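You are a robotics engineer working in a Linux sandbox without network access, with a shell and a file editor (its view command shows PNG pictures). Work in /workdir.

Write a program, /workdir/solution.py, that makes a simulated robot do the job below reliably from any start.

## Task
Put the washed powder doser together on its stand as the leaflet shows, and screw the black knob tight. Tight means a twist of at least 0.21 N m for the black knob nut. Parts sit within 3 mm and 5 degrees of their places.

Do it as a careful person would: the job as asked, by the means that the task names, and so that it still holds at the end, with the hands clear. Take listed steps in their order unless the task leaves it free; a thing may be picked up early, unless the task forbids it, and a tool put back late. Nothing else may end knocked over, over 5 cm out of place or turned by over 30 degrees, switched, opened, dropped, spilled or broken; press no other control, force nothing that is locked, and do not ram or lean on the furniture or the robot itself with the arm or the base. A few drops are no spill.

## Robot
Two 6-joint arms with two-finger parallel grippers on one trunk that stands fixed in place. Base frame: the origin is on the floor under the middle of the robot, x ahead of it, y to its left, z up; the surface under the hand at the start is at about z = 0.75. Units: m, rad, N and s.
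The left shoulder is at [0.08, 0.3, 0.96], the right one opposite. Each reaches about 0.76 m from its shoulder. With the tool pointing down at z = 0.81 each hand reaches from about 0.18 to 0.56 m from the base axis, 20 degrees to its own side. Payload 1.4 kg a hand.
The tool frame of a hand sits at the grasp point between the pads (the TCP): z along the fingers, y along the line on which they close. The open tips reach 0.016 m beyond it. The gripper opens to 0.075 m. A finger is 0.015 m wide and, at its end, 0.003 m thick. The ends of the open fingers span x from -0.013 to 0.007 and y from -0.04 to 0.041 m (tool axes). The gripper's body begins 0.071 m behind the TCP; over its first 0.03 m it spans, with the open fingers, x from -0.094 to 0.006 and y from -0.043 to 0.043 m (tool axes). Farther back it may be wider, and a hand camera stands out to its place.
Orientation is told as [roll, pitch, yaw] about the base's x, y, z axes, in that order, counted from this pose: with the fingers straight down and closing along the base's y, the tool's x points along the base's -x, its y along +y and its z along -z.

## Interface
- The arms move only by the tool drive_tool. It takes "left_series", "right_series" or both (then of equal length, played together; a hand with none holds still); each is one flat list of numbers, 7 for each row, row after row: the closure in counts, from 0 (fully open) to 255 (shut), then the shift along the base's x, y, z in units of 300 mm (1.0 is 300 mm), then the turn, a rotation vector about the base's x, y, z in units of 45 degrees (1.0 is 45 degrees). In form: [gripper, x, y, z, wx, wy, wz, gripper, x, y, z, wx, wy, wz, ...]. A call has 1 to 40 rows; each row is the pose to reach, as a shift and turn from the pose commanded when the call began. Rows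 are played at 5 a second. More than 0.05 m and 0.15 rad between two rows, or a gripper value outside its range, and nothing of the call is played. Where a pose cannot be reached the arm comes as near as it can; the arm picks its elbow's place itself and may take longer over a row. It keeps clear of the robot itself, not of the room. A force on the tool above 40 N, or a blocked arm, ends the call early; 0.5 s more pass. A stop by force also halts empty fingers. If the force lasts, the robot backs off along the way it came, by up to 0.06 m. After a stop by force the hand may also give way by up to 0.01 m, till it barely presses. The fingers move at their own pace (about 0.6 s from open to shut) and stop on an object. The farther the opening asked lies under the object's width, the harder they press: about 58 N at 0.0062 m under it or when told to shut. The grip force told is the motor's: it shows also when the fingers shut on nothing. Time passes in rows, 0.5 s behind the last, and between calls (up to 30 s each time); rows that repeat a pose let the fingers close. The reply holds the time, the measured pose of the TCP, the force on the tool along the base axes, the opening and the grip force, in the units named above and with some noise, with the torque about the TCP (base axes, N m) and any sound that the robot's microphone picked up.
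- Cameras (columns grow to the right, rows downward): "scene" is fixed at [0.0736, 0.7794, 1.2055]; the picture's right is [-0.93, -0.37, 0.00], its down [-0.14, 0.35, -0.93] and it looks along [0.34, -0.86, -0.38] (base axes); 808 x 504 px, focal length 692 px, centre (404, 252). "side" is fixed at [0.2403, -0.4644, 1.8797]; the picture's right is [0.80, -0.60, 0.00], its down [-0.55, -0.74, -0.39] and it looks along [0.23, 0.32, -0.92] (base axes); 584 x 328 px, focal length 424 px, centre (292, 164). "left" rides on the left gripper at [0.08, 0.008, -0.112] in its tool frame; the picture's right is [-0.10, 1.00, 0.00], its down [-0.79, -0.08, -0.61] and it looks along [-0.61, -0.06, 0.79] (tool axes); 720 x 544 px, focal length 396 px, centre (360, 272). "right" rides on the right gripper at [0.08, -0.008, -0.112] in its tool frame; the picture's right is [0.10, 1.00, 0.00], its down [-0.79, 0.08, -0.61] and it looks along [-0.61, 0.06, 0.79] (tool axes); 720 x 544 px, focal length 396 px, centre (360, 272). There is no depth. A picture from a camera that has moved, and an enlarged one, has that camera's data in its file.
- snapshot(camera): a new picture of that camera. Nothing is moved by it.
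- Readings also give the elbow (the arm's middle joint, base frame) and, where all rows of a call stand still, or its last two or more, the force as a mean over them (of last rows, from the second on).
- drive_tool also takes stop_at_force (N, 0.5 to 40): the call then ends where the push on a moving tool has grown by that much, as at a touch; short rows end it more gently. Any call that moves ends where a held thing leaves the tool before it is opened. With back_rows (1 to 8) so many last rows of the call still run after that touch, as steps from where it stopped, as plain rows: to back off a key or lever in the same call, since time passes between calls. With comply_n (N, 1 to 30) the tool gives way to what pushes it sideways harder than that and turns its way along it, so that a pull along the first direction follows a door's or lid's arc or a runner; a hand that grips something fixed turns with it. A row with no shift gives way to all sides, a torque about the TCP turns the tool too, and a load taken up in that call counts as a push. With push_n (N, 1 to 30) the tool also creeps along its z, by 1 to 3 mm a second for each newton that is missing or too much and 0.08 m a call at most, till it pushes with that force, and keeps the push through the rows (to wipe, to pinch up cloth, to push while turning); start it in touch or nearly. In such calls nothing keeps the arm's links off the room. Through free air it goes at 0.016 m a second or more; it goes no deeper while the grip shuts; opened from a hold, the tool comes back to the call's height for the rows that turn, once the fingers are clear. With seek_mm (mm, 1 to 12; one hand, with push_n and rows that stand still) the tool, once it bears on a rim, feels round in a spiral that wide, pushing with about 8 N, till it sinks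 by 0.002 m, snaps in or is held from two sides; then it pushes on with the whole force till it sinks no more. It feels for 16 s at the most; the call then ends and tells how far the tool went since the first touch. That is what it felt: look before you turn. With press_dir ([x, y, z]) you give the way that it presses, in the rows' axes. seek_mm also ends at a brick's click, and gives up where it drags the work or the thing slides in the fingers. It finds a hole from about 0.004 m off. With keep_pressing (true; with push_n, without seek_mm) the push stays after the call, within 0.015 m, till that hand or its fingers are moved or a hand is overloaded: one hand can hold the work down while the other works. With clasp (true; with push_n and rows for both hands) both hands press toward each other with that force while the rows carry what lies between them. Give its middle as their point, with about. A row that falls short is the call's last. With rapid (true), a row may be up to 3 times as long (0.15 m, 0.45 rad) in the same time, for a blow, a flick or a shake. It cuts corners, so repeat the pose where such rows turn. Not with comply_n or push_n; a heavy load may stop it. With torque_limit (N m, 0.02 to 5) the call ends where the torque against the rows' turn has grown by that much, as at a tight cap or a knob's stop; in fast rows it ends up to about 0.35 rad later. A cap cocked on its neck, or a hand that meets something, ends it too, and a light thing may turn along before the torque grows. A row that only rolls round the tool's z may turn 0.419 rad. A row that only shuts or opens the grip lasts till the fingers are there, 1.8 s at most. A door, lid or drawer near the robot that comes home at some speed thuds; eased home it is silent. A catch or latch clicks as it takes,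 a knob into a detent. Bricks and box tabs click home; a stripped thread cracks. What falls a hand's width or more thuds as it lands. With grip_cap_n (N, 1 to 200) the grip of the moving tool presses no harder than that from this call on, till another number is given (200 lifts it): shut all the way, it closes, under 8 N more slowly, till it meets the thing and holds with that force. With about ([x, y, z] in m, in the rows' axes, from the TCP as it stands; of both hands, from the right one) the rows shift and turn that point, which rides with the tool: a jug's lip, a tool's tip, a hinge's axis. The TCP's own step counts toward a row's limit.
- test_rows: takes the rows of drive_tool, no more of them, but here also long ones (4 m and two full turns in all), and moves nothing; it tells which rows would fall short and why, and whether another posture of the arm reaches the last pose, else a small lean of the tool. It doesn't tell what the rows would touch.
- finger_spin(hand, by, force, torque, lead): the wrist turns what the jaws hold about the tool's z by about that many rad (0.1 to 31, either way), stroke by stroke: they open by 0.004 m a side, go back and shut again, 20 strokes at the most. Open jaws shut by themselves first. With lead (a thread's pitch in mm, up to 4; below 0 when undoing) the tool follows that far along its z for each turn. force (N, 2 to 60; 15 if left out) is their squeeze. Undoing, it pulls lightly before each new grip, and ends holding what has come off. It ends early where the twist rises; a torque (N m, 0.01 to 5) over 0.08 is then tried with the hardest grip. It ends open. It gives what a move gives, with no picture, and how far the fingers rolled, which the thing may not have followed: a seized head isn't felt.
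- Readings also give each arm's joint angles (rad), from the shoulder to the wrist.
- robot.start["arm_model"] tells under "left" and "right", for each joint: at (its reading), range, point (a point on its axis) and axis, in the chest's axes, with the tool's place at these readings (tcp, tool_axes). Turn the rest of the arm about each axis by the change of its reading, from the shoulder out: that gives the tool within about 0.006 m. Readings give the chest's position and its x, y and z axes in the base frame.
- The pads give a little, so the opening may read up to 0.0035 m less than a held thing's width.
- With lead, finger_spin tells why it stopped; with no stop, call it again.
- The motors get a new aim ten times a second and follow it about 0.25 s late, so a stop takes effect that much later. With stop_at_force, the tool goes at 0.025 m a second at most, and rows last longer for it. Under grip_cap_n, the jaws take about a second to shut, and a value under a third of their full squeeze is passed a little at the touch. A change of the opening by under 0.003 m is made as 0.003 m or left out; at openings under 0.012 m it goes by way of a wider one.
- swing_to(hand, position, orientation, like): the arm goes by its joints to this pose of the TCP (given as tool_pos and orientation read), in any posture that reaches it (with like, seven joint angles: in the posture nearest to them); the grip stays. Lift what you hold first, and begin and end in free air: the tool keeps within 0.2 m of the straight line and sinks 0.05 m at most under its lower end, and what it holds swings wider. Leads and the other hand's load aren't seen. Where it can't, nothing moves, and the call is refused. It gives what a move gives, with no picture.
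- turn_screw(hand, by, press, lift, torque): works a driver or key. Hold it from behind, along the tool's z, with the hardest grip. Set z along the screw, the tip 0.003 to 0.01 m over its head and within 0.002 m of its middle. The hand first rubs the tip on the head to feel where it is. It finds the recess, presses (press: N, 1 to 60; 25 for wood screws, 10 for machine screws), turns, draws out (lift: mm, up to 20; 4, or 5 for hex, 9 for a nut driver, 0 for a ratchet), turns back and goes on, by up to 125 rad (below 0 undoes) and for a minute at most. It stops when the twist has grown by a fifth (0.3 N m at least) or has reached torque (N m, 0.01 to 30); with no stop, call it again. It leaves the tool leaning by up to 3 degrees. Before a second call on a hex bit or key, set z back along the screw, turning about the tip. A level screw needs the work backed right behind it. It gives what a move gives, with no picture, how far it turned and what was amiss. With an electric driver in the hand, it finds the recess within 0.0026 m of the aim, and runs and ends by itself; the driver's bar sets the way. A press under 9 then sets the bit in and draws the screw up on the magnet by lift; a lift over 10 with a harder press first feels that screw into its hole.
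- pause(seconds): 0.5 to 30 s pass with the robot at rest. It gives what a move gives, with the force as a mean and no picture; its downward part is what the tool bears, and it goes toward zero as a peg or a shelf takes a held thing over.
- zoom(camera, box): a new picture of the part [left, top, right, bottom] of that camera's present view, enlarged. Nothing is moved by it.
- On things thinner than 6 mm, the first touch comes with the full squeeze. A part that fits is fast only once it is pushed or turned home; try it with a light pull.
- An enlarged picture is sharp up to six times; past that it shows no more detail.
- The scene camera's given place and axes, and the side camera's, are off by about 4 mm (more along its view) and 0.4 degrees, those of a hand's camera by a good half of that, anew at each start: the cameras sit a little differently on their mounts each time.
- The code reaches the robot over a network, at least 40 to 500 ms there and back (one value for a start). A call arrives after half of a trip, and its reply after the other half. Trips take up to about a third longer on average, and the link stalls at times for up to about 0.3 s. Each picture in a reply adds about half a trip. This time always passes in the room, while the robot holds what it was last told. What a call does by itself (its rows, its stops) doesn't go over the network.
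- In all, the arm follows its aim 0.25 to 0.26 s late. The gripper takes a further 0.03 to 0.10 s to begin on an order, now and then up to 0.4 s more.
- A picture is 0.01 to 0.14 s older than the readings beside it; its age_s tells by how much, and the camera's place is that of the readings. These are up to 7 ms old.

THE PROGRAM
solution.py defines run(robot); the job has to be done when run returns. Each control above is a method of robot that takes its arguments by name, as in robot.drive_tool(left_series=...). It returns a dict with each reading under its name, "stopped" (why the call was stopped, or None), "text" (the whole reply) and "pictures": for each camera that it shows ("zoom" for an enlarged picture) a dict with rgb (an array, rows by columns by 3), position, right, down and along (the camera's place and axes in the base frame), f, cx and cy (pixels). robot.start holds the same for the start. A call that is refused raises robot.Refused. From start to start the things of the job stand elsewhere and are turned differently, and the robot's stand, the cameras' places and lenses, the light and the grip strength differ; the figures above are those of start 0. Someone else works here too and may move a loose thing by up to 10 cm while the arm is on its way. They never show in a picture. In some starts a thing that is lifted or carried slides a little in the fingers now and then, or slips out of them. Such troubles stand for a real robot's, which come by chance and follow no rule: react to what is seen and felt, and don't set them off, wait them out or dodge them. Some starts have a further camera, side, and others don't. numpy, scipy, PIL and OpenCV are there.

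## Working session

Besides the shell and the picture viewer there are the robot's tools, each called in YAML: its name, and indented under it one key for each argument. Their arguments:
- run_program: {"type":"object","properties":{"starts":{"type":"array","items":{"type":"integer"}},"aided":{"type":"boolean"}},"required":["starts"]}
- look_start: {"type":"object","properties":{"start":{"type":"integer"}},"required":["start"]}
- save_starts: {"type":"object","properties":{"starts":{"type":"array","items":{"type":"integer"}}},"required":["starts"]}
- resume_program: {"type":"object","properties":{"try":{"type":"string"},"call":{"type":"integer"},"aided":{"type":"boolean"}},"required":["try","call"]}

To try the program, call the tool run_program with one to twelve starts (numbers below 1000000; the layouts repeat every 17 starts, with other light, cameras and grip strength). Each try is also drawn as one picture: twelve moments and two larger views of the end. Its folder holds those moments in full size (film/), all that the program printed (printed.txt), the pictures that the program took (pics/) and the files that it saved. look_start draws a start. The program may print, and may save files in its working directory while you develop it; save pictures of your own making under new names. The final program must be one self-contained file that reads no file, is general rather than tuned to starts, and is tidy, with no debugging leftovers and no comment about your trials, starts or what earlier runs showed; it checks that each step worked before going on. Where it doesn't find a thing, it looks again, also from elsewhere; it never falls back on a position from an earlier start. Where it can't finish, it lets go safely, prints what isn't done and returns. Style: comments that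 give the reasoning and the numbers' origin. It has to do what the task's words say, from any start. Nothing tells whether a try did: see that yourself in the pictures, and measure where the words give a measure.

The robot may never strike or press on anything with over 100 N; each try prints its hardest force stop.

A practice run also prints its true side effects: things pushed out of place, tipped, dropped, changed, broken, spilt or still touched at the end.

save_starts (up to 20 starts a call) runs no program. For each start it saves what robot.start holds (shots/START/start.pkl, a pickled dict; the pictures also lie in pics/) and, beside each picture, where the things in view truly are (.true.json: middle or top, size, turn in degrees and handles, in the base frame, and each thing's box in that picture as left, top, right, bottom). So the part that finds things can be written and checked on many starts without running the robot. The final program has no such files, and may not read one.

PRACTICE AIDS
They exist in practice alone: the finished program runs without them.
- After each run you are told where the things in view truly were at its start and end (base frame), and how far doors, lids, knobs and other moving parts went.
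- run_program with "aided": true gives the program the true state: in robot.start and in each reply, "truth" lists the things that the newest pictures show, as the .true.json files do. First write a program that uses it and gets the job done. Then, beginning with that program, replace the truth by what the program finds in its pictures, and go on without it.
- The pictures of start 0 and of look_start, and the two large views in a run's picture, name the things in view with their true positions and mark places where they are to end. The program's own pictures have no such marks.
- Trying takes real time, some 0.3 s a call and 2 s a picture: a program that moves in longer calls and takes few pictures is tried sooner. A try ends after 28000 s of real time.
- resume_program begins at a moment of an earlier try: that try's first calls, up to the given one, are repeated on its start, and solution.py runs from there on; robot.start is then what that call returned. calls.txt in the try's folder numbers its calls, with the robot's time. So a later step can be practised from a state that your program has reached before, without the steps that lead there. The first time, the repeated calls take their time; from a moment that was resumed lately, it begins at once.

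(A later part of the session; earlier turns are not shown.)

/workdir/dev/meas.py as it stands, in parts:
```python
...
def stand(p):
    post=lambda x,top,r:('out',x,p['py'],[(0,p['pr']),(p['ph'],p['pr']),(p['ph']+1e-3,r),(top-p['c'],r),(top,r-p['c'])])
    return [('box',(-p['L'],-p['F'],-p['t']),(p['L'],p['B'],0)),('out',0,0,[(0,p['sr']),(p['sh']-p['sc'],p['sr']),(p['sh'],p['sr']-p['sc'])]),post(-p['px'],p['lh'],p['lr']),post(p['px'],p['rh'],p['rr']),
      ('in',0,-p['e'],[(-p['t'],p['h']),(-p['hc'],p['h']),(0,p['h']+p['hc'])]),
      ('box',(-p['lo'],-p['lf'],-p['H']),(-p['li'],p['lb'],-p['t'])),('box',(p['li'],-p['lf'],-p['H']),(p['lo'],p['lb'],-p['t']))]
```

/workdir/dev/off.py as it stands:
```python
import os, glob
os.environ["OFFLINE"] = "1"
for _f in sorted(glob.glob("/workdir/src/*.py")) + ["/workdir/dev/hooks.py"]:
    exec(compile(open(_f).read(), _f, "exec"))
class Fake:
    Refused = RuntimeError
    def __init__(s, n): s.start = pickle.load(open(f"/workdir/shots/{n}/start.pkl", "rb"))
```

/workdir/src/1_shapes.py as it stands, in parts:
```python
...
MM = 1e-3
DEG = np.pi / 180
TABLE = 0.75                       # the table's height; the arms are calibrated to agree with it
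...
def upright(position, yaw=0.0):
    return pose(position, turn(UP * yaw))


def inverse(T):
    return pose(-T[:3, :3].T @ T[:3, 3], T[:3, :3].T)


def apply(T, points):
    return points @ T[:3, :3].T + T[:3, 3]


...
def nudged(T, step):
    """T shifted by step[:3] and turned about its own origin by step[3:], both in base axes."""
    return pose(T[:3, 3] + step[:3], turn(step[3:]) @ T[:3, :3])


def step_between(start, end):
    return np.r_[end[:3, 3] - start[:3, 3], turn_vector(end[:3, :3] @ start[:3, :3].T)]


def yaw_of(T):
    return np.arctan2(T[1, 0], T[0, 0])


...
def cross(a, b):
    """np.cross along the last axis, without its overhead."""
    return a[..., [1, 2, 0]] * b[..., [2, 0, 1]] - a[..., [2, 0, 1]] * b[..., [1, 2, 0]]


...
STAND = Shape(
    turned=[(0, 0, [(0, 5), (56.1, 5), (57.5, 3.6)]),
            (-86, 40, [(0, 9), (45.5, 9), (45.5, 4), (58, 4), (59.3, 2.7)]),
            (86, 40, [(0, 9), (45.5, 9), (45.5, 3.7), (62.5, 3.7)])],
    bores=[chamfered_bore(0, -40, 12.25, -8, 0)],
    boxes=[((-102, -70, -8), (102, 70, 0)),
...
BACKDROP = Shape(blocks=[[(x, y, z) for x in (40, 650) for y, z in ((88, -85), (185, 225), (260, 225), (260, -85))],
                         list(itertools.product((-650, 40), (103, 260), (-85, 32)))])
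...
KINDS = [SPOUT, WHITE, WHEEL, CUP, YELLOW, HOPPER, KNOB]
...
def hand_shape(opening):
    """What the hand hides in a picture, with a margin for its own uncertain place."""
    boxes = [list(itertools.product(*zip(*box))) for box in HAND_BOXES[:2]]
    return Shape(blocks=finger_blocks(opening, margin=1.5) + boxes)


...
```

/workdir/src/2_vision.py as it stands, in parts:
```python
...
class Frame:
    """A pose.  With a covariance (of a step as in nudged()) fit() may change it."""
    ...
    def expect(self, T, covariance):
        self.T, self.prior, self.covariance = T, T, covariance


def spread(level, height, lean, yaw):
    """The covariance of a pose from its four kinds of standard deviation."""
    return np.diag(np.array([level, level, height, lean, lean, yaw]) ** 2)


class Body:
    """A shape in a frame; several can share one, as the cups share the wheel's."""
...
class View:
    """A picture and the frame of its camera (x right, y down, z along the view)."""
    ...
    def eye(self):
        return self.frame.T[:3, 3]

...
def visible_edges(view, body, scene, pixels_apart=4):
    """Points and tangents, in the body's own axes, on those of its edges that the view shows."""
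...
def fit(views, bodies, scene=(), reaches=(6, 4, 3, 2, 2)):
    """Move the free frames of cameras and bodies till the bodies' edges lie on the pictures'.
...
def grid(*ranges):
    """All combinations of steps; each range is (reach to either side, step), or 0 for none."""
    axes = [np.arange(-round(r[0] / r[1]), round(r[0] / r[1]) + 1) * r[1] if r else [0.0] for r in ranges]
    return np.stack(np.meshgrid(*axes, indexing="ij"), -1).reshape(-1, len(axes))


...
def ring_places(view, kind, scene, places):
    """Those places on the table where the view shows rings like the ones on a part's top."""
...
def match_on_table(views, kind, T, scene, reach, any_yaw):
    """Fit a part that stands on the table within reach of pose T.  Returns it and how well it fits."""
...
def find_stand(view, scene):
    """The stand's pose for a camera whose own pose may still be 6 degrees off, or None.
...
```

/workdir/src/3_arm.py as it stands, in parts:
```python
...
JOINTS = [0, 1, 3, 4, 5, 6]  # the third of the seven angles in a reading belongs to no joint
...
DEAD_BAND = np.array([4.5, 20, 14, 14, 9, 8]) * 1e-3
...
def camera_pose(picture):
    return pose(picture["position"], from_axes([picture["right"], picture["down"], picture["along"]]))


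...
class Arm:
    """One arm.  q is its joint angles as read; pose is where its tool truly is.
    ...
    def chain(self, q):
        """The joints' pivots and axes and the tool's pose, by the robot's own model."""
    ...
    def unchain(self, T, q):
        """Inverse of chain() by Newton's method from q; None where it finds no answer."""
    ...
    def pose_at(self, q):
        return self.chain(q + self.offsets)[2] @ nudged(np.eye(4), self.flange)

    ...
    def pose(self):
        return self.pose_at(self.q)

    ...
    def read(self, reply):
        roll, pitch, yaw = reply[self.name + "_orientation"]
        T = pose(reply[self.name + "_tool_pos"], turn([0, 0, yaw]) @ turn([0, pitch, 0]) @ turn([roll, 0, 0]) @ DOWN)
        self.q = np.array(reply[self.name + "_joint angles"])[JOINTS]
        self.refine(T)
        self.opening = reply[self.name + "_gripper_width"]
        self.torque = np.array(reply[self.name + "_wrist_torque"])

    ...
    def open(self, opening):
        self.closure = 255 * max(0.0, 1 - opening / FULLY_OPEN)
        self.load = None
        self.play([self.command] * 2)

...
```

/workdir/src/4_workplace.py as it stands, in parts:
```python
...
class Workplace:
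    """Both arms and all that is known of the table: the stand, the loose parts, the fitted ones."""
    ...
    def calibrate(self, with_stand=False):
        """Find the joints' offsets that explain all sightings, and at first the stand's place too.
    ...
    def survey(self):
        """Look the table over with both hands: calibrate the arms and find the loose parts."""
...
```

```bash
cd /workdir/dev && python3 - <<'E'
exec(open('off.py').read())
L=pickle.load(open('../runs/005_start0/log.pkl','rb'))
a=Arm(Fake(0),'right');q0=None
for tag,n,cp,cR,r in L[:76]:
    if n!='right' or tag=='pic':continue
    a.read(r);qc=a.unchain(pose(cp,cR),a.q);qr=np.array(r['right_joint angles'])[JOINTS]
    if tag=='wait':q0=qc
    if q0 is not None: print(tag[:8].ljust(8),'cmd',(qc-q0)*1000,'\tqr',((qr-q0.round(3))*1000).round().astype(int),'\td',(a.q-qr)*1000, r['left_tool_pos'],r['left_orientation'])
E
```

```text
wait     cmd [0.0 0.0 0.0 0.0 0.0 0.0] 	qr [ -2 -14   1   1  -7   8] 	d [-1.4 -1.5  2.7 -0.7  0.0 -0.8] [0.3995, 0.3503, 0.9992] [0.005, -0.492, -0.002]
step0    cmd [ -1.7   9.2 -15.2   5.9  -1.1  -1.3] 	qr [-4 -5 -8  3 -7  8] 	d [ 0.7 -2.6  4.4 -3.3  0.1 -0.7] [0.3995, 0.3503, 0.9992] [0.005, -0.492, -0.002]
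step0    cmd [ -3.3  18.6 -30.8  12.0  -2.1  -2.5] 	qr [ -4   4 -22   7  -7   6] 	d [-0.5 -0.7 -0.3 -0.6 -0.6  0.3] [0.3995, 0.3503, 0.9992] [0.005, -0.492, -0.002]
step0    cmd [ -5.0  28.1 -46.6  18.3  -3.2  -3.8] 	qr [ -6  16 -47  17  -7   4] 	d [-0.6  0.1  2.3 -1.0 -1.3 -0.7] [0.3995, 0.3503, 0.9992] [0.005, -0.492, -0.002]
step0    cmd [ -6.6  37.8 -62.8  24.8  -4.2  -5.1] 	qr [ -8  23 -55  19  -7   2] 	d [ 0.8 -0.1  0.3  0.3 -0.3  0.0] [0.3995, 0.3503, 0.9992] [0.005, -0.492, -0.002]
step0    cmd [ -8.2  47.6 -79.3  31.4  -5.3  -6.3] 	qr [ -8  35 -76  29  -7   1] 	d [-0.5 -1.4  2.5 -1.7 -1.2  0.0] [0.3995, 0.3503, 0.9992] [0.005, -0.492, -0.002]
step0    cmd [ -9.8  57.6 -96.2  38.2  -6.3  -7.5] 	qr [ -9  46 -92  33  -9  -1] 	d [-0.0 -1.0  0.8 -1.3  1.3  0.1] [0.3995, 0.3503, 0.9992] [0.005, -0.492, -0.002]
step0    cmd [ -8.2  47.6 -79.3  31.4  -5.3  -6.3] 	qr [ -9  46 -94  33  -9  -1] 	d [ 0.4 -2.2  4.0 -1.3  1.6  0.4] [0.3995, 0.3503, 0.9992] [0.005, -0.492, -0.002]
step0    cmd [ -6.6  37.8 -62.8  24.8  -4.2  -5.1] 	qr [ -8  46 -81  35  -9  -1] 	d [-0.8 -0.2  0.3 -0.6  0.4 -0.7] [0.3995, 0.3503, 0.9992] [0.005, -0.492, -0.002]
step0    cmd [ -5.0  28.1 -46.6  18.3  -3.2  -3.8] 	qr [ -6  47 -64  35  -7  -1] 	d [-1.2 -0.9  3.6 -2.2 -0.8 -0.3] [0.3995, 0.3503, 0.9992] [0.005, -0.492, -0.002]
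step0    cmd [ -3.3  18.6 -30.8  12.0  -2.1  -2.5] 	qr [ -8  42 -47  29  -7  -1] 	d [ 0.5 -0.4  1.2  0.7 -0.6  0.6] [0.3995, 0.3503, 0.9992] [0.005, -0.492, -0.002]
step0    cmd [ -1.7   9.2 -15.2   5.9  -1.1  -1.3] 	qr [ -4  35 -33  26  -7   1] 	d [-1.5 -1.5  1.9 -0.9 -1.8 -1.4] [0.3995, 0.3503, 0.9992] [0.005, -0.492, -0.002]
step0    cmd [ 0.0 -0.0  0.0 -0.0  0.0  0.0] 	qr [ -4  30 -24  22  -7   1] 	d [-0.3 -0.5 -0.5  2.6 -0.1 -0.3] [0.3995, 0.3503, 0.9992] [0.005, -0.492, -0.002]
step0    cmd [ 1.7 -9.1 15.0 -5.8  1.1  1.3] 	qr [-2 18 -5 15 -7  1] 	d [-1.6 -1.0  0.1  2.5  0.1 -1.4] [0.3995, 0.3503, 0.9992] [0.005, -0.492, -0.002]
step0    cmd [  3.4 -18.1  29.6 -11.4   2.2   2.6] 	qr [-2  5 13  8 -6  1] 	d [-0.7  0.3  1.1  0.2 -0.3 -0.8] [0.3995, 0.3503, 0.9992] [0.005, -0.492, -0.002]
step0    cmd [  5.1 -27.0  44.1 -16.9   3.3   3.9] 	qr [ 1 -5 32  1 -6  1] 	d [-0.6 -0.0  1.1 -1.4  1.4  0.1] [0.3995, 0.3503, 0.9992] [0.005, -0.492, -0.002]
step0    cmd [  6.8 -35.8  58.3 -22.3   4.4   5.2] 	qr [  1 -14  48  -6  -6   1] 	d [ 1.0 -1.3  1.5 -0.5  1.2 -0.2] [0.3995, 0.3503, 0.9992] [0.005, -0.492, -0.002]
step0    cmd [  8.5 -44.5  72.3 -27.5   5.5   6.5] 	qr [  3 -19  55  -7  -6   1] 	d [-0.3 -0.1 -0.6  1.4  0.9 -0.3] [0.3995, 0.3503, 0.9992] [0.005, -0.492, -0.002]
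step0    cmd [ 10.3 -53.0  86.0 -32.6   6.6   7.9] 	qr [  5 -29  69 -13  -6   1] 	d [-0.7 -2.1  2.6  0.2  2.0  0.8] [0.3995, 0.3503, 0.9992] [0.005, -0.492, -0.002]
step0    cmd [  8.5 -44.5  72.3 -27.5   5.5   6.5] 	qr [  5 -29  70 -13  -6   1] 	d [-0.9 -0.3 -0.3  2.3  1.7  0.7] [0.3995, 0.3503, 0.9992] [0.005, -0.492, -0.002]
step0    cmd [  6.8 -35.8  58.3 -22.3   4.4   5.2] 	qr [  3 -29  70 -13  -6   1] 	d [ 0.4 -0.4 -0.0  2.2  1.3  0.2] [0.3995, 0.3503, 0.9992] [0.005, -0.492, -0.002]
step0    cmd [  5.1 -27.0  44.1 -16.9   3.3   3.9] 	qr [  3 -29  51 -13  -6   1] 	d [ 0.1 -1.8  4.0 -2.6  0.8 -0.1] [0.3995, 0.3503, 0.9992] [0.005, -0.492, -0.002]
step0    cmd [  3.4 -18.1  29.6 -11.4   2.2   2.6] 	qr [  1 -29  37 -14  -7   1] 	d [ 0.9 -3.0  5.0 -3.4  1.1 -0.2] [0.3995, 0.3503, 0.9992] [0.005, -0.492, -0.002]
step0    cmd [ 1.7 -9.1 15.0 -5.8  1.1  1.3] 	qr [  1 -22  20  -9  -7   1] 	d [-0.1 -2.0  2.2 -0.7  0.7 -1.1] [0.3995, 0.3503, 0.9992] [0.005, -0.492, -0.002]
step0    cmd [-0.0  0.0 -0.0  0.0  0.0 -0.0] 	qr [ -1 -12   6  -4  -7   1] 	d [ 0.2  0.6 -2.8  1.6 -1.1 -0.8] [0.3995, 0.3503, 0.9992] [0.005, -0.492, -0.002]
step1    cmd [ 3.8  4.1 -6.8  2.8  2.4  2.9] 	qr [ 1 -9 -3 -2 -6  1] 	d [ 0.5  0.2  2.9 -1.5  0.1 -0.7] [0.3995, 0.3503, 0.9992] [0.005, -0.492, -0.002]
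step1    cmd [  7.6   8.3 -13.8   5.7   4.9   5.8] 	qr [  3  -2 -13   1  -6   1] 	d [-0.1 -1.0  1.8  0.7 -0.3 -1.2] [0.3995, 0.3503, 0.9992] [0.005, -0.492, -0.002]
step1    cmd [ 11.3  12.6 -20.8   8.6   7.3   8.7] 	qr [  5   5 -26   7  -6   2] 	d [ 0.0 -1.1  3.5 -0.8  1.2 -0.5] [0.3995, 0.3503, 0.9992] [0.005, -0.492, -0.002]
step1    cmd [ 15.1  16.9 -28.0  11.7   9.7  11.6] 	qr [ 12   7 -27   8  -6   4] 	d [-0.8 -0.0  0.4  1.3  2.1 -0.0] [0.3995, 0.3503, 0.9992] [0.005, -0.492, -0.002]
step1    cmd [ 18.8  21.3 -35.3  14.7  12.1  14.4] 	qr [ 13  12 -38  12  -4   6] 	d [-1.0 -1.2  4.9 -2.1 -1.3 -1.6] [0.3995, 0.3503, 0.9992] [0.005, -0.492, -0.002]
step1    cmd [ 22.5  25.7 -42.7  17.9  14.5  17.3] 	qr [ 19  14 -41  15   0   9] 	d [-0.4 -1.2  1.3 -0.3  0.4  2.0] [0.3995, 0.3503, 0.9992] [0.005, -0.492, -0.002]
step1    cmd [ 18.8  21.3 -35.3  14.7  12.1  14.4] 	qr [ 17  14 -41  15  -2   9] 	d [-0.6  0.8 -2.1  1.0  0.9  0.3] [0.3995, 0.3503, 0.9992] [0.005, -0.492, -0.002]
step1    cmd [ 15.1  16.9 -28.0  11.7   9.7  11.6] 	qr [ 15  14 -43  15  -2   9] 	d [-0.9 -1.1  2.3  0.4 -0.9 -0.7] [0.3995, 0.3503, 0.9992] [0.005, -0.492, -0.002]
step1    cmd [ 11.3  12.6 -20.8   8.6   7.3   8.7] 	qr [ 13  14 -33  15  -2   9] 	d [-0.7 -0.3  0.9  1.0 -2.7 -1.5] [0.3995, 0.3503, 0.9992] [0.005, -0.492, -0.002]
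step1    cmd [  7.6   8.3 -13.8   5.7   4.9   5.8] 	qr [ 10  14 -33  15  -2   8] 	d [ 0.0 -1.0  2.0  0.5 -2.9 -0.8] [0.3995, 0.3503, 0.9992] [0.005, -0.492, -0.002]
step1    cmd [ 3.8  4.1 -6.8  2.8  2.4  2.9] 	qr [  6  14 -22  14  -4   8] 	d [ 0.9 -1.2  3.4 -1.5  1.2  0.3] [0.3995, 0.3503, 0.9992] [0.005, -0.492, -0.002]
step1    cmd [-0.0  0.0 -0.0  0.0  0.0 -0.0] 	qr [  5  14 -13  14  -4   8] 	d [-1.6  0.1  0.2  0.3 -0.3 -0.4] [0.3995, 0.3503, 0.9992] [0.005, -0.492, -0.002]
step1    cmd [-3.8 -4.1  6.7 -2.8 -2.4 -2.9] 	qr [ -1  14 -12  14  -4   4] 	d [-0.5 -0.3  0.3 -0.3  0.7 -0.1] [0.3995, 0.3503, 0.9992] [0.005, -0.492, -0.002]
step1    cmd [-7.6 -8.1 13.3 -5.5 -4.9 -5.8] 	qr [-6 14 -1 12 -4  1] 	d [-0.3 -1.5  1.6 -2.4 -1.8 -0.6] [0.3995, 0.3503, 0.9992] [0.005, -0.492, -0.002]
step1    cmd [-11.4 -12.0  19.8  -8.1  -7.4  -8.8] 	qr [-9 11  6  8 -6 -1] 	d [-0.7  1.1 -1.4  0.9 -0.7 -2.0] [0.3995, 0.3503, 0.9992] [0.005, -0.492, -0.002]
step1    cmd [-15.3 -15.9  26.1 -10.7  -9.8 -11.7] 	qr [-13   9   8   8  -6  -5] 	d [-1.0 -1.2  0.3  0.5 -1.3 -1.4] [0.3995, 0.3503, 0.9992] [0.005, -0.492, -0.002]
step1    cmd [-19.1 -19.7  32.4 -13.2 -12.3 -14.7] 	qr [-16   7  13   7  -6  -6] 	d [-0.5 -0.8 -0.6  0.0 -0.9 -2.2] [0.3995, 0.3503, 0.9992] [0.005, -0.492, -0.002]
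step1    cmd [-23.0 -23.5  38.6 -15.7 -14.8 -17.6] 	qr [-20   4  16   7  -7 -10] 	d [-0.1 -2.0  3.6 -3.2 -2.1 -1.0] [0.3995, 0.3503, 0.9992] [0.005, -0.492, -0.002]
step1    cmd [-19.1 -19.7  32.4 -13.2 -12.3 -14.7] 	qr [-18   4  16   7  -7 -10] 	d [-0.8 -1.2  1.6 -1.8  0.7 -0.0] [0.3995, 0.3503, 0.9992] [0.005, -0.492, -0.002]
step1    cmd [-15.3 -15.9  26.1 -10.7  -9.8 -11.7] 	qr [-16   4  16   7  -6  -8] 	d [-0.5 -2.1  3.0 -2.3  0.5 -1.1] [0.3995, 0.3503, 0.9992] [0.005, -0.492, -0.002]
step1    cmd [-11.4 -12.0  19.8  -8.1  -7.4  -8.8] 	qr [-15   4  16   7  -6  -8] 	d [-0.5 -1.5  1.7 -1.6 -1.1 -1.8] [0.3995, 0.3503, 0.9992] [0.005, -0.492, -0.002]
step1    cmd [-7.6 -8.1 13.3 -5.5 -4.9 -5.8] 	qr [-13   4  16   7  -6  -8] 	d [-0.5 -2.3  4.6 -3.6  0.1 -0.3] [0.3995, 0.3503, 0.9992] [0.005, -0.492, -0.002]
step1    cmd [-3.8 -4.1  6.7 -2.8 -2.4 -2.9] 	qr [-9  2  9  5 -4 -8] 	d [-0.3  0.5 -0.0  1.1 -0.8  0.4] [0.3995, 0.3503, 0.9992] [0.005, -0.492, -0.002]
step1    cmd [ 0.0  0.0 -0.0  0.0  0.0  0.0] 	qr [-4  4  6  5 -4 -6] 	d [-0.9 -0.0 -0.4  1.2 -0.2  0.2] [0.3995, 0.3503, 0.9992] [0.005, -0.492, -0.002]
step2    cmd [ 0.0  0.6 -8.9  8.3  0.0  0.0] 	qr [-4  4 -5  7 -6 -6] 	d [-0.6 -1.1  1.5  0.3  2.4  0.1] [0.3995, 0.3503, 0.9992] [0.005, -0.492, -0.002]
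step2    cmd [ -0.0   1.3 -18.0  16.7  -0.0  -0.0] 	qr [ -4   2 -17  14  -4  -6] 	d [-0.3 -0.4  2.2 -1.1  0.9  0.1] [0.3995, 0.3503, 0.9992] [0.005, -0.492, -0.002]
step2    cmd [  0.0   2.1 -27.3  25.2   0.0   0.0] 	qr [ -4   2 -26  21  -6  -6] 	d [-1.4 -0.0  0.5  0.1  0.2 -0.8] [0.3995, 0.3503, 0.9992] [0.005, -0.492, -0.002]
step2    cmd [  0.0   3.0 -36.7  33.7   0.0   0.0] 	qr [ -4   2 -34  29  -6  -6] 	d [-1.2  0.2 -1.7  1.1  0.4 -0.7] [0.3995, 0.3503, 0.9992] [0.005, -0.492, -0.002]
step2    cmd [  0.0   3.9 -46.3  42.3   0.0   0.0] 	qr [ -4   2 -43  40  -6  -6] 	d [-1.2 -3.3  4.6 -2.7  0.4 -0.7] [0.3995, 0.3503, 0.9992] [0.005, -0.492, -0.002]
step2    cmd [  0.0   5.0 -56.0  51.0   0.0   0.0] 	qr [ -4   2 -52  47  -6  -6] 	d [-1.4 -0.6  0.6 -0.3  0.3 -0.8] [0.3995, 0.3503, 0.9992] [0.005, -0.492, -0.002]
step2    cmd [  0.0   3.9 -46.3  42.3   0.0   0.0] 	qr [ -4   2 -52  47  -6  -6] 	d [-1.4 -0.6  0.6 -0.3  0.3 -0.8] [0.3995, 0.3503, 0.9992] [0.005, -0.492, -0.002]
step2    cmd [ -0.0   3.0 -36.7  33.7   0.0  -0.0] 	qr [ -4   2 -52  47  -6  -6] 	d [-1.3  0.0 -0.6  0.1  0.4 -0.8] [0.3995, 0.3503, 0.9992] [0.005, -0.492, -0.002]
step2    cmd [ -0.0   2.1 -27.3  25.2   0.0  -0.0] 	qr [ -4   2 -45  42  -6  -6] 	d [-1.3  0.7 -0.9  0.8  0.3 -0.7] [0.3995, 0.3503, 0.9992] [0.005, -0.492, -0.002]
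step2    cmd [ -0.0   1.3 -18.0  16.7  -0.0  -0.0] 	qr [ -4   2 -43  40  -6  -6] 	d [-1.4 -1.1  3.7 -4.0  0.3 -0.8] [0.3995, 0.3503, 0.9992] [0.005, -0.492, -0.002]
step2    cmd [ 0.0  0.6 -8.9  8.3  0.0  0.0] 	qr [ -4   4 -27  29  -6  -6] 	d [-0.5 -2.9  3.1 -1.5  2.5  0.1] [0.3995, 0.3503, 0.9992] [0.005, -0.492, -0.002]
step2    cmd [ 0.0  0.0 -0.0  0.0  0.0  0.0] 	qr [ -4   4 -17  19  -6  -6] 	d [-0.7  0.4 -1.2  1.6  2.3  0.1] [0.3995, 0.3503, 0.9992] [0.005, -0.492, -0.002]
step2    cmd [ 0.0 -0.5  8.8 -8.3  0.0  0.0] 	qr [ -4   4 -10  12  -6  -6] 	d [-0.8  0.3 -1.8  2.1  0.3 -0.0] [0.3995, 0.3503, 0.9992] [0.005, -0.492, -0.002]
step2    cmd [  0.0  -0.9  17.4 -16.5   0.0   0.0] 	qr [-4  4  1  1 -4 -6] 	d [-0.2 -1.1  1.4  0.3 -1.4  0.4] [0.3995, 0.3503, 0.9992] [0.005, -0.492, -0.002]
step2    cmd [  0.0  -1.3  25.9 -24.6   0.0  -0.0] 	qr [-4  4 15 -6 -6 -6] 	d [-1.3 -1.3  1.8 -1.8 -0.3 -0.2] [0.3995, 0.3503, 0.9992] [0.005, -0.492, -0.002]
step2    cmd [  0.0  -1.6  34.3 -32.8  -0.0  -0.0] 	qr [ -6   4  27 -16  -6  -6] 	d [-0.5 -1.1  2.3 -2.6 -0.5 -0.3] [0.3995, 0.3503, 0.9992] [0.005, -0.492, -0.002]
step2    cmd [  0.0  -1.7  42.5 -40.8   0.0   0.0] 	qr [ -4   5  32 -25  -6  -6] 	d [-0.2 -0.8  1.5  1.0  2.3  0.7] [0.3995, 0.3503, 0.9992] [0.005, -0.492, -0.002]
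step2    cmd [  0.0  -1.9  50.7 -48.8   0.0   0.0] 	qr [ -4   5  39 -32  -4  -6] 	d [-0.0 -1.3  3.8 -2.8  0.5  0.8] [0.3995, 0.3503, 0.9992] [0.005, -0.492, -0.002]
step2    cmd [  0.0  -1.7  42.5 -40.8   0.0   0.0] 	qr [ -4   5  39 -32  -4  -6] 	d [0.0 0.3 0.2 1.2 0.5 0.9] [0.3995, 0.3503, 0.9992] [0.005, -0.492, -0.002]
step2    cmd [  0.0  -1.6  34.3 -32.8   0.0   0.0] 	qr [ -4   5  39 -32  -4  -6] 	d [ 0.1 -0.1  0.5  1.3  0.5  0.9] [0.3995, 0.3503, 0.9992] [0.005, -0.492, -0.002]
step2    cmd [  0.0  -1.3  25.9 -24.6   0.0   0.0] 	qr [ -4   4  39 -32  -4  -6] 	d [ 0.2 -1.2  4.1 -2.1  0.6  0.9] [0.3995, 0.3503, 0.9992] [0.005, -0.492, -0.002]
step2    cmd [  0.0  -0.9  17.4 -16.5   0.0   0.0] 	qr [ -4   4  25 -25  -4  -6] 	d [-0.4 -1.8  2.7 -1.2 -1.4  0.2] [0.3995, 0.3503, 0.9992] [0.005, -0.492, -0.002]
step2    cmd [ 0.0 -0.5  8.8 -8.3  0.0  0.0] 	qr [ -4   4  18 -18  -4  -6] 	d [-0.4  0.5 -1.1  2.2 -1.5  0.2] [0.3995, 0.3503, 0.9992] [0.005, -0.492, -0.002]
step2    cmd [ 0.0  0.0 -0.0  0.0  0.0  0.0] 	qr [-4  4  8 -7 -4 -6] 	d [-0.0 -1.7  1.7 -1.3 -1.1  0.4] [0.3995, 0.3503, 0.9992] [0.005, -0.492, -0.002]
```

```bash
cd /workdir/dev && cat > t2.py <<'E'
exec(open('off.py').read())
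np.set_printoptions(precision=2)
L=pickle.load(open('../runs/005_start0/log.pkl','rb'))
Q=np.array([r['right_joint angles'] for t,n,_,_,r in L if 'right_joint angles' in r])[:,JOINTS]
for j in range(6):
    ph=np.exp(2j*np.pi*np.unique(Q[:,j])/(2*np.pi/4096)).mean();print(j,abs(ph),np.angle(ph)/2/np.pi)
w=Workplace(Fake(0));D=[]
if not os.path.exists('/tmp/t2.pkl'):
  for tag,n,cp,cR,r in L:
    if tag!='pic': last=r;continue
    a=w.arms[n=='right'];a.read(last);qp=a.q;qr=np.array(last[n+'_joint angles'])[JOINTS]
    pic=r['pictures'][n];qc=a.unchain(camera_pose(pic)@inverse(a.given_mount),qp)
    v=View(pic,Frame(camera_pose(pic)));hand=Body(hand_shape(.075),Frame(a.pose))
    T=find_stand(v,[hand])
    if T is None: continue
    b=Body(STAND,Frame(T));v.frame.expect(v.frame.T,spread(.01,.01,.03,.03));print(fit([v],[b],[hand],(3,2,2))[b])
    D.append((n,qr,qp,qc,inverse(T)@v.frame.T,v.frame.posterior))
  pickle.dump(D,open('/tmp/t2.pkl','wb'))
D=pickle.load(open('/tmp/t2.pkl','rb'))
for k,name in ((1,'joints'),(2,'pose'),(3,'camera')):
    w=Workplace(Fake(0));w.stand=Body(STAND,Frame(upright([.578,-.065,.835],-np.pi/2)))
    w.sightings=[(w.arms[d[0]=='right'],d[k],d[4],d[5]) for d in D]
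    w.calibrate(True);w.calibrate(True)
    R=[]
    for arm,q,seen,c in w.sightings:
        m=arm.pose_at(q)@arm.mount;s=w.stand.T@seen
        tip=inverse(arm.mount)
        R.append(np.r_[step_between(m@tip,s@tip),np.sqrt(np.diag(c))]*1000)
    R=np.array(R);print(name,np.median(abs(R),0)*1.48)
print(R)
E
python3 t2.py
```

```text
0 0.049009494227175224 -0.06698837437076739
1 0.11006676734196864 -0.40135348598199466
2 0.052046310960954884 0.10000341704944873
3 0.10710916516711769 0.2998612912811563
4 0.24955337511451609 -0.009316647659154846
5 0.1174405898634399 -0.00083797260926646
(np.float64(0.9187272241977541), np.float64(617.1530463226502))
(np.float64(0.914649852830266), np.float64(558.6593702810841))
(np.float64(0.9119200329873353), np.float64(614.0810201810466))
(np.float64(0.8890828633577319), np.float64(645.5137050793048))
(np.float64(0.9059635807951729), np.float64(483.56355501352374))
(np.float64(0.9107581432053984), np.float64(539.235917619287))
(np.float64(0.9135546521123868), np.float64(610.1372923580561))
(np.float64(0.9092605212907976), np.float64(559.2166628143535))
(np.float64(0.8984802265901591), np.float64(555.0380520933013))
(np.float64(0.8696825271625747), np.float64(542.7994381853623))
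(np.float64(0.9211164988078846), np.float64(633.9503660941327))
(np.float64(0.9136339173533959), np.float64(497.28088036014094))
(np.float64(0.9424361473993282), np.float64(711.9512645965028))
(np.float64(0.9041279197300119), np.float64(640.0510499987336))
(np.float64(0.928759932520493), np.float64(589.7208610222206))
(np.float64(0.8592357992793948), np.float64(620.7184046292359))
(np.float64(0.9332234932407822), np.float64(606.9039716629326))
(np.float64(0.9431349247628713), np.float64(517.7056937120128))
(np.float64(0.9586747259702575), np.float64(461.12960626639955))
(np.float64(0.9319084602300993), np.float64(598.6016745012059))
(np.float64(0.923313385377246), np.float64(580.0345528998721))
(np.float64(0.9400765699975898), np.float64(625.4684103428689))
(np.float64(0.9474807925289528), np.float64(652.3805404858055))
(np.float64(0.9304575472178402), np.float64(627.4213694034617))
(np.float64(0.847154297933714), np.float64(579.5312097715903))
(np.float64(0.8698426443284615), np.float64(587.2845074532092))
(np.float64(0.9302515139738522), np.float64(502.2692349721232))
(np.float64(0.9375157114362184), np.float64(581.6189282895238))
joints [1.40 1.42 1.14 2.46 2.51 1.65 0.36 0.48 0.49 1.49 1.77 1.43]
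pose [1.35 1.45 1.10 1.78 2.27 1.42 0.36 0.48 0.49 1.49 1.77 1.43]
camera [1.43 1.54 1.13 1.45 1.60 1.59 0.36 0.48 0.49 1.49 1.77 1.43]
[[ 0.81  1.06  0.22 -1.39 -2.43  0.69  0.26  0.26  0.40  1.06  1.38  0.81]
 [ 2.06 -0.96  0.88  2.27 -2.12 -1.07  0.24  0.33  0.33  1.13  1.30  0.97]
 [ 0.82 -0.91 -0.76  0.95  0.51 -0.70  0.17  0.35  0.32  1.08  1.13  1.06]
 [-0.62 -1.37 -1.20 -0.80  1.42 -1.27  0.19  0.39  0.31  0.92  1.12  1.24]
 [-6.94  1.91  0.18  0.28  0.42  5.40  0.35  0.46  0.45  1.45  1.67  1.16]
 [ 1.09  0.82 -0.14  0.04 -1.07  1.59  0.20  0.25  0.27  1.01  1.19  0.87]
 [ 1.26 -0.78 -0.34  1.63  2.39 -1.32  0.16  0.37  0.27  1.03  1.12  1.04]
 [-0.97 -1.66 -1.33 -0.93  2.00 -2.27  0.13  0.33  0.22  0.82  0.94  1.17]
 [-0.12  1.40  0.77 -1.35 -0.88  3.07  0.16  0.33  0.25  0.94  1.07  1.05]
 [-0.44 -1.33 -0.87 -0.95  1.09 -2.74  0.21  0.43  0.35  1.02  1.36  1.33]
 [ 1.52  1.15  1.31 -0.20 -3.47  1.25  0.25  0.25  0.28  0.88  1.28  0.81]
 [ 0.18  0.23  0.87  3.45 -1.50  0.30  0.37  0.54  0.50  1.58  1.74  1.21]
 [-0.06  0.38 -0.27 -1.44 -1.39  0.31  0.16  0.19  0.27  0.77  1.06  0.67]
 [ 0.61 -0.96 -0.24  1.48 -0.45 -1.08  0.22  0.33  0.36  0.92  1.23  0.92]
 [ 1.09  1.45  0.90  0.24 -0.11  0.07  0.26  0.30  0.33  0.81  1.09  1.04]
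 [-1.29 -0.41 -0.30  0.24 -0.99 -0.35  0.24  0.33  0.38  1.02  1.29  0.90]
 [-2.08 -0.24 -0.80  1.21 -1.13  0.40  0.29  0.29  0.40  1.06  1.44  0.85]
 [ 1.60  1.79 -0.45  1.60  0.40 -0.71  0.24  0.46  0.32  0.99  1.04  1.39]
 [-1.03 -1.02  0.69 -1.64 -0.56 -2.48  0.29  0.24  0.32  1.01  1.09  1.11]
 [-0.90 -1.27  0.96  0.03 -0.85 -1.13  0.27  0.21  0.36  0.85  1.07  0.86]
 [ 2.03  0.33 -0.72 -3.40 -1.76  3.87  0.38  0.32  0.46  1.23  1.61  0.93]
 [ 1.18  1.15  0.32  0.69  0.67 -0.45  0.21  0.24  0.24  0.69  0.80  1.00]
 [-0.55 -1.09  0.72 -0.03  0.17 -1.60  0.24  0.18  0.26  0.68  0.84  0.90]
 [ 0.57  1.55  0.35 -0.30  0.51  1.31  0.27  0.26  0.34  0.82  1.21  0.86]
 [ 0.08 -1.29 -0.78 -1.40 -2.86 -0.25  0.31  0.34  0.40  1.13  1.49  0.96]
 [ 0.39 -0.77 -2.47  1.33  2.57 -0.50  0.25  0.27  0.34  1.01  1.36  0.80]
 [ 0.96  0.66  1.51  0.10 -0.94 -0.84  0.39  0.38  0.37  0.82  1.06  1.25]
 [-2.08 -0.45 -0.80  1.00 -1.71  0.82  0.28  0.29  0.39  1.10  1.41  0.89]]
```

```bash
cd /workdir/dev && cat > t3.py <<'E'
exec(open('off.py').read())
from scipy.optimize import least_squares
np.set_printoptions(precision=2)
L=pickle.load(open('../runs/005_start0/log.pkl','rb'))
D=pickle.load(open('/tmp/t2.pkl','rb'))
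w=Workplace(Fake(0));leads=[];prev={};dirs=[]
for tag,n,cp,cR,r in L:
    if not n: continue
    a=w.arms[n=='right']
    if tag=='look':
        a.read(r);T=pose(cp,cR);qc=a.unchain(T,a.q);leads.append(qc-a.q)
        qb=a.unchain(nudged(T,0.15*step_between(T,prev[n])),a.q)
        dirs.append(np.tanh((qc-qb)/.003) if qb is not None else np.zeros(6))
    prev[n]=pose(cp,cR)
leads=np.array(leads);dirs=np.array(dirs);print(len(leads),len(D))
def torque(a,q):
    p,ax,T=a.chain(q);m=[0,0,.8,.5,.3,.5];c=[p[0],p[1],(p[1]+p[2])/2,(p[2]+p[3])/2,p[4],apply(T,np.array([-.04,0,-.09]))]
    first=[0,2,3,4,5,5]
    return np.array([sum(ax[j]@np.cross(c[k]-p[j],[0,0,-9.8*m[k]]) for k in range(first[j],6)) for j in range(6)])
for k in (1,2,3):
 for mode in ('none','dir','lead','dir+grav','lead+grav'):
  def res(x,raw=False):
    S=upright([x[0],x[1],.835],x[2]);out=[]
    for d,di,le in zip(D,dirs,leads):
        i=int(d[0]=='right');a=w.arms[i];o=x[3+12*i:15+12*i]
        f=di if 'dir' in mode else np.clip(le/DEAD_BAND,-1,1) if 'lead' in mode else 0
        q=d[k]+o[:6]+x[27:33]*f+(x[33:39]*torque(a,d[k]) if 'grav' in mode else 0)
        m=a.chain(q)[2]@nudged(np.eye(4),o[6:]);s=S@d[4]@inverse(a.mount)
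        out.append(step_between(m,s))
    out=np.array(out)
    if raw:return out
    return np.r_[(out/[.5e-3,.5e-3,.5e-3,1.5e-3,1.5e-3,1.5e-3]).ravel(),x[3:27]/np.tile([.03]*6+[.003]*3+[.005]*3,2),x[27:33]/.004,x[33:39]/.005]
  r=least_squares(res,np.r_[.578,-.065,-np.pi/2,np.zeros(36)],loss='soft_l1',x_scale=.01,max_nfev=12)
  print(k,mode,np.median(abs(res(r.x,True)),0)*1480,r.x[27:33]*1000,r.x[33:39]*1000,round(r.cost))
E
python3 t3.py
```

```text
Traceback (most recent call last):
  File "/workdir/dev/t3.py", line 11, in <module>
    a.read(r);T=pose(cp,cR);qc=a.unchain(T,a.q);leads.append(qc-a.q)
                                                             ~~^~~~
TypeError: unsupported operand type(s) for -: 'NoneType' and 'float'
```

```bash
cd /workdir/dev && python3 - <<'E'
s=open('t3.py').read()
s=s.replace("qc=a.unchain(T,a.q);leads","qc=a.unchain(T,a.q);qc=a.q if qc is None else qc;leads")
open('t3.py','w').write(s)
E
python3 t3.py
```

```text
28 28
1 none [1.65 0.96 2.05 2.73 2.86 1.26] [0.00 0.00 0.00 0.00 0.00 0.00] [0.00 0.00 0.00 0.00 0.00 0.00] 255
1 dir [1.35 0.75 1.96 2.61 2.28 1.38] [-2.06 -3.59 -2.22 -0.66 -0.58 -1.01] [0.00 0.00 0.00 0.00 0.00 0.00] 260
1 lead [1.09 0.59 1.16 1.58 3.22 1.39] [-0.69  0.29  0.11 -0.69 -1.10  0.56] [0.00 0.00 0.00 0.00 0.00 0.00] 183
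1 dir+grav [1.62 1.46 2.97 4.15 3.95 1.21] [-2.02 -2.06 -1.02 -0.30 -0.25 -1.04] [-0.00  0.87  3.65  1.21  0.02  0.00] 340
1 lead+grav [1.98 1.19 2.80 3.53 3.04 1.98] [-0.52 -1.04  0.25  0.08 -0.75  1.85] [ 0.00  0.15  4.87  1.57 -0.13  0.00] 333
2 none [1.71 0.93 2.38 4.03 3.67 1.14] [0.00 0.00 0.00 0.00 0.00 0.00] [0.00 0.00 0.00 0.00 0.00 0.00] 289
2 dir [1.38 1.23 2.47 3.36 2.44 1.30] [-1.33 -3.07 -1.51 -0.73  0.01 -1.33] [0.00 0.00 0.00 0.00 0.00 0.00] 284
2 lead [0.65 0.58 1.05 1.67 1.81 1.32] [-0.50 -0.57  0.15  0.36 -0.84  0.10] [0.00 0.00 0.00 0.00 0.00 0.00] 139
2 dir+grav [1.87 1.21 2.06 3.23 2.40 1.38] [-1.98 -2.52 -0.76 -0.33 -0.41 -1.59] [0.00 0.26 4.62 1.30 0.03 0.00] 338
2 lead+grav [1.11 0.70 1.96 1.89 3.34 1.59] [-0.63  0.11  1.03 -0.00 -0.74  0.66] [ 0.00 -0.13  3.54  4.44 -0.83 -0.00] 225
3 none [1.41 0.65 1.63 2.20 2.17 1.13] [0.00 0.00 0.00 0.00 0.00 0.00] [0.00 0.00 0.00 0.00 0.00 0.00] 200
3 dir [1.73 0.76 2.14 3.35 3.93 0.87] [-2.10 -3.57 -2.95 -0.46 -0.58 -1.17] [0.00 0.00 0.00 0.00 0.00 0.00] 268
3 lead [1.13 0.71 0.96 1.56 2.31 1.08] [-0.52 -0.11 -0.10 -0.29 -0.60  0.55] [0.00 0.00 0.00 0.00 0.00 0.00] 155
3 dir+grav [1.40 0.59 2.40 3.23 6.68 0.83] [-2.17 -3.91 -3.66 -0.18 -0.64 -1.24] [ 0.00  1.06  2.46  1.49 -0.01  0.00] 289
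3 lead+grav [2.09 1.27 2.76 4.27 4.92 1.36] [-0.50 -1.45  0.13  0.70 -0.79  1.45] [-0.00  1.79  2.80  1.97 -0.09  0.00] 351
```

```bash
cd /workdir/dev && python3 - <<'E'
s=open('t3.py').read()
s=s.replace("""  r=least_squares(res,np.r_[.578,-.065,-np.pi/2,np.zeros(36)],loss='soft_l1',x_scale=.01,max_nfev=12)
""","""  x=np.r_[.578,-.065,-np.pi/2,np.zeros(36)]
  for it in range(4):
    r0=res(x);J=np.array([(res(x+1e-5*e)-r0)/1e-5 for e in np.eye(39)]).T
    d=np.zeros(39)
    for _ in range(8):
        W=1/(1+((r0+J@d)/2)**2) if _ else np.ones(len(r0));d=-np.linalg.solve(J.T@(J*W[:,None]),J.T@(W*r0))
    x=x+d
  class r: pass
  r.x=x;r.cost=np.log(1+(res(x)/2)**2).sum()
""")
open('t3.py','w').write(s)
E
python3 t3.py
```

```text
28 28
1 none [0.60 0.70 0.73 1.64 1.79 1.18] [0.00 0.00 0.00 0.00 0.00 0.00] [0.00 0.00 0.00 0.00 0.00 0.00] 71
1 dir [0.47 0.50 0.67 0.95 1.14 1.33] [-3.20 -1.48 -0.91 -0.51 -2.61 -0.85] [0.00 0.00 0.00 0.00 0.00 0.00] 55
1 lead [0.61 0.68 0.81 1.55 2.10 1.27] [-0.45 -0.28 -0.02 -0.21 -0.90  0.34] [0.00 0.00 0.00 0.00 0.00 0.00] 70
1 dir+grav [0.47 0.49 0.71 1.19 1.35 1.34] [-3.17 -1.33 -0.90 -0.34 -2.55 -0.87] [ 0.00 -0.00  0.09  5.88  0.74 -0.02] 54
1 lead+grav [0.51 0.71 0.77 1.27 1.50 1.28] [-0.38 -0.01  0.19 -0.28 -0.79  0.39] [ 0.00  0.03 -0.32 11.09 -1.58 -0.04] 67
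2 none [0.64 0.46 0.79 1.68 1.80 1.28] [0.00 0.00 0.00 0.00 0.00 0.00] [0.00 0.00 0.00 0.00 0.00 0.00] 66
2 dir [0.37 0.48 0.66 1.34 1.36 1.34] [-2.77 -1.52 -0.80 -0.49 -2.15 -1.43] [0.00 0.00 0.00 0.00 0.00 0.00] 53
2 lead [0.66 0.50 0.97 1.67 1.73 1.44] [-0.51 -0.38  0.16  0.18 -0.85  0.13] [0.00 0.00 0.00 0.00 0.00 0.00] 65
2 dir+grav [0.34 0.47 0.63 1.24 1.22 1.31] [-2.70 -1.50 -0.82 -0.46 -2.06 -1.42] [ 0.00  0.42  3.17  4.30  0.87 -0.01] 52
2 lead+grav [0.53 0.49 0.82 1.66 1.46 1.48] [-0.40 -0.25  0.32  0.17 -0.64  0.21] [ 0.00  0.50  2.39 10.24 -0.48 -0.03] 63
3 none [0.58 0.48 0.66 1.45 1.10 1.39] [0.00 0.00 0.00 0.00 0.00 0.00] [0.00 0.00 0.00 0.00 0.00 0.00] 50
3 dir [0.30 0.37 0.39 0.94 0.83 1.21] [-2.92 -1.31 -1.04 -0.25 -2.05 -1.14] [0.00 0.00 0.00 0.00 0.00 0.00] 36
3 lead [0.49 0.50 0.59 1.30 1.12 1.34] [-0.54 -0.65 -0.57  0.03 -0.59  0.14] [0.00 0.00 0.00 0.00 0.00 0.00] 49
3 dir+grav [0.27 0.39 0.41 0.85 0.79 1.22] [-2.86 -1.36 -1.00 -0.23 -1.99 -1.09] [ 0.00  0.77  0.93  4.72  1.19 -0.02] 36
3 lead+grav [0.54 0.48 0.58 1.33 0.84 1.43] [-0.49 -0.61 -0.48  0.04 -0.54  0.20] [ 0.00  0.83  0.49  8.11 -1.15 -0.04] 49
```

```bash
cd /workdir/dev && cat > t4.py <<'E'
exec(open('off.py').read())
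import sys,json
for run in sys.argv[1:]:
  D=pickle.load(open(f'../runs/{run}/survey.pkl','rb'))
  stand=Body(STAND,Frame(D['stand']));back=Body(BACKDROP,stand.frame)
  views=[];ims=[]
  for n,rgb,f,c,T,tool in D['views']:
    v=View(dict(rgb=rgb,f=f,cx=c[0]+.5,cy=c[1]+.5),Frame(T));v.hand=Body(hand_shape(.075),Frame(tool));views.append(v)
  places=grid((.24,2*MM),(.7,2*MM),0)+[.48,0,TABLE]
  places=places[apply(inverse(stand.T),places)[:,1]<.09]
  for i,v in enumerate(views):
    t=time.time();scene=[stand,v.hand];found=[]
    for kind in KINDS:
        for p in ring_places(v,kind,scene,places):
            b,share=match_on_table([v],kind,upright(p),scene,3*MM,True)
            n=len(visible_edges(v,b,scene)[0])
            if share>.45:found.append((kind.name[:8],(b.T[:3,3]*1000).round().astype(int).tolist(),round(yaw_of(b.T)/DEG),round(float(share),2),n))
    print(i,'%.1fs'%(time.time()-t),found)
    ims.append(cv2.resize(v.rgb[::-1,::-1,::-1],(480,363)))
  ims+=[ims[0]*0]*(-len(ims)%4)
  cv2.imwrite(f'../pics/sv_{run}.jpg',np.vstack([np.hstack(ims[i:i+4]) for i in range(0,len(ims),4)]))
E
python3 t4.py 007_start0
```

```text
0 3.7s [('outlet s', [384, 59, 749], 0, 0.8, 121), ('outlet s', [395, -283, 750], 0, 0.56, 85), ('outlet s', [536, -296, 750], 0, 0.6, 52), ('white we', [591, 159, 749], -66, 0.83, 276), ('measurin', [503, -264, 750], 0, 0.45, 80), ('measurin', [393, -299, 750], 0, 0.8, 84), ('measurin', [428, -158, 750], 0, 0.76, 101), ('measurin', [403, -354, 750], 0, 0.76, 84), ('yellow t', [558, -323, 749], 7, 0.87, 108), ('powder h', [522, -484, 749], 176, 0.93, 182), ('black kn', [451, -14, 749], 0, 0.88, 73), ('black kn', [388, 48, 750], 0, 0.46, 87), ('black kn', [555, -338, 750], 0, 0.63, 31), ('black kn', [399, -322, 750], 0, 0.63, 52), ('black kn', [509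, -286, 750], 0, 0.45, 46)]
1 1.8s [('yellow t', [564, -328, 751], 6, 0.89, 343)]
2 2.6s [('outlet s', [443, -525, 751], 0, 0.53, 78), ('outlet s', [555, -291, 750], 0, 0.56, 50), ('measurin', [433, -160, 750], 0, 0.88, 144), ('measurin', [409, -358, 750], 0, 0.68, 114), ('measurin', [399, -304, 750], 0, 0.73, 131), ('measurin', [558, -311, 749], 0, 0.62, 42), ('powder h', [531, -490, 750], 177, 0.94, 264), ('black kn', [394, -332, 750], 0, 0.48, 73), ('black kn', [398, -307, 751], 0, 0.68, 80), ('black kn', [446, -597, 751], 0, 0.47, 44)]
3 2.7s [('outlet s', [426, -151, 750], 0, 0.48, 75), ('outlet s', [546, -292, 750], 0, 0.53, 88), ('measurin', [432, -161, 750], 0, 0.85, 88), ('measurin', [397, -305, 750], 0, 0.79, 113), ('measurin', [578, -274, 750], 0, 0.48, 72), ('measurin', [407, -359, 750], 0, 0.77, 116), ('yellow t', [563, -327, 750], 5, 0.85, 242), ('powder h', [528, -491, 750], 176, 0.88, 269), ('black kn', [396, -322, 750], 0, 0.49, 71)]
4 3.3s [('outlet s', [385, 62, 749], 0, 0.72, 126), ('outlet s', [447, 223, 750], 0, 0.64, 127), ('outlet s', [532, -265, 751], 0, 0.47, 74), ('white we', [591, 162, 749], -66, 0.83, 247), ('blue cup', [460, 224, 749], 35, 0.88, 422), ('measurin', [430, -154, 750], 0, 0.82, 114), ('measurin', [451, 224, 750], 0, 0.46, 127), ('yellow t', [560, -319, 748], 6, 0.9, 120), ('black kn', [452, -11, 749], 0, 0.9, 74), ('black kn', [541, 150, 751], 0, 0.56, 74), ('black kn', [461, 220, 750], 0, 0.46, 80)]
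5 2.1s [('outlet s', [450, 233, 749], 0, 0.63, 106), ('white we', [591, 162, 748], -66, 0.84, 279), ('blue cup', [459, 223, 748], 35, 0.84, 333), ('measurin', [453, 231, 751], 0, 0.47, 97), ('black kn', [541, 157, 751], 0, 0.48, 81), ('black kn', [461, 220, 750], 0, 0.48, 80), ('black kn', [596, 44, 750], 0, 0.54, 71)]
6 3.9s [('outlet s', [447, 189, 750], 0, 0.58, 85), ('outlet s', [384, 60, 749], 0, 0.86, 112), ('outlet s', [384, 536, 749], 0, 0.51, 64), ('white we', [590, 158, 751], -128, 0.89, 71), ('blue cup', [460, 223, 749], 35, 0.89, 249), ('measurin', [431, -159, 750], 0, 0.86, 150), ('measurin', [452, 202, 751], 0, 0.55, 85), ('measurin', [468, 156, 750], 0, 0.45, 92), ('measurin', [387, 68, 751], 0, 0.48, 110), ('measurin', [461, 220, 750], 0, 0.59, 86), ('yellow t', [562, -325, 749], 5, 0.83, 284), ('powder h', [384, 387, 751], 160, 0.58, 252), ('powder h', [648, 49, 750], 27, 0.61, 86), ('black kn', [391, 79, 750], 0, 0.53, 72), ('black kn', [452, -15, 750], 0, 0.89, 74), ('black kn', [463, 224, 750], 0, 0.53, 53)]
7 1.7s [('white we', [594, 159, 750], -67, 0.87, 258), ('measurin', [524, 112, 750], 0, 0.51, 87), ('yellow t', [563, -326, 750], 5, 0.81, 151), ('black kn', [541, 129, 751], 0, 0.59, 79)]
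8 2.9s [('outlet s', [457, 176, 749], 0, 0.57, 106), ('outlet s', [663, 155, 750], 0, 0.58, 72), ('white we', [594, 158, 750], -64, 0.87, 161), ('blue cup', [463, 221, 750], 35, 0.88, 289), ('measurin', [459, 191, 751], 0, 0.64, 114), ('measurin', [462, 324, 750], 0, 0.5, 92), ('measurin', [441, 328, 750], 0, 0.49, 103), ('measurin', [464, 219, 750], 0, 0.48, 114), ('black kn', [466, 226, 750], 0, 0.5, 72), ('black kn', [548, 118, 750], 0, 0.62, 46), ('black kn', [438, 365, 751], 0, 0.57, 57)]
9 2.2s [('outlet s', [457, 197, 750], 0, 0.5, 111), ('white we', [593, 158, 750], -67, 0.87, 251), ('blue cup', [462, 222, 749], 35, 0.88, 246), ('measurin', [459, 206, 750], 0, 0.47, 110), ('measurin', [589, 153, 750], 0, 0.54, 98), ('black kn', [466, 223, 750], 0, 0.5, 72)]
10 2.8s [('outlet s', [387, 56, 749], 0, 0.86, 123), ('outlet s', [428, -165, 750], 0, 0.48, 124), ('blue cup', [463, 217, 749], 35, 0.92, 166), ('measurin', [407, -362, 751], 0, 0.89, 147), ('measurin', [432, -163, 750], 0, 0.85, 129), ('measurin', [397, -307, 750], 0, 0.9, 149), ('measurin', [528, 103, 750], 0, 0.48, 102), ('yellow t', [563, -330, 750], 5, 0.87, 247), ('black kn', [454, -19, 750], 0, 0.9, 73), ('black kn', [544, 121, 751], 0, 0.66, 65), ('black kn', [395, 79, 750], 0, 0.6, 80), ('black kn', [410, -365, 750], 0, 0.48, 96)]
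11 2.3s [('measurin', [433, -162, 750], 0, 0.93, 77), ('yellow t', [563, -328, 750], 5, 0.87, 395), ('powder h', [527, -493, 752], 176, 0.86, 381)]
```

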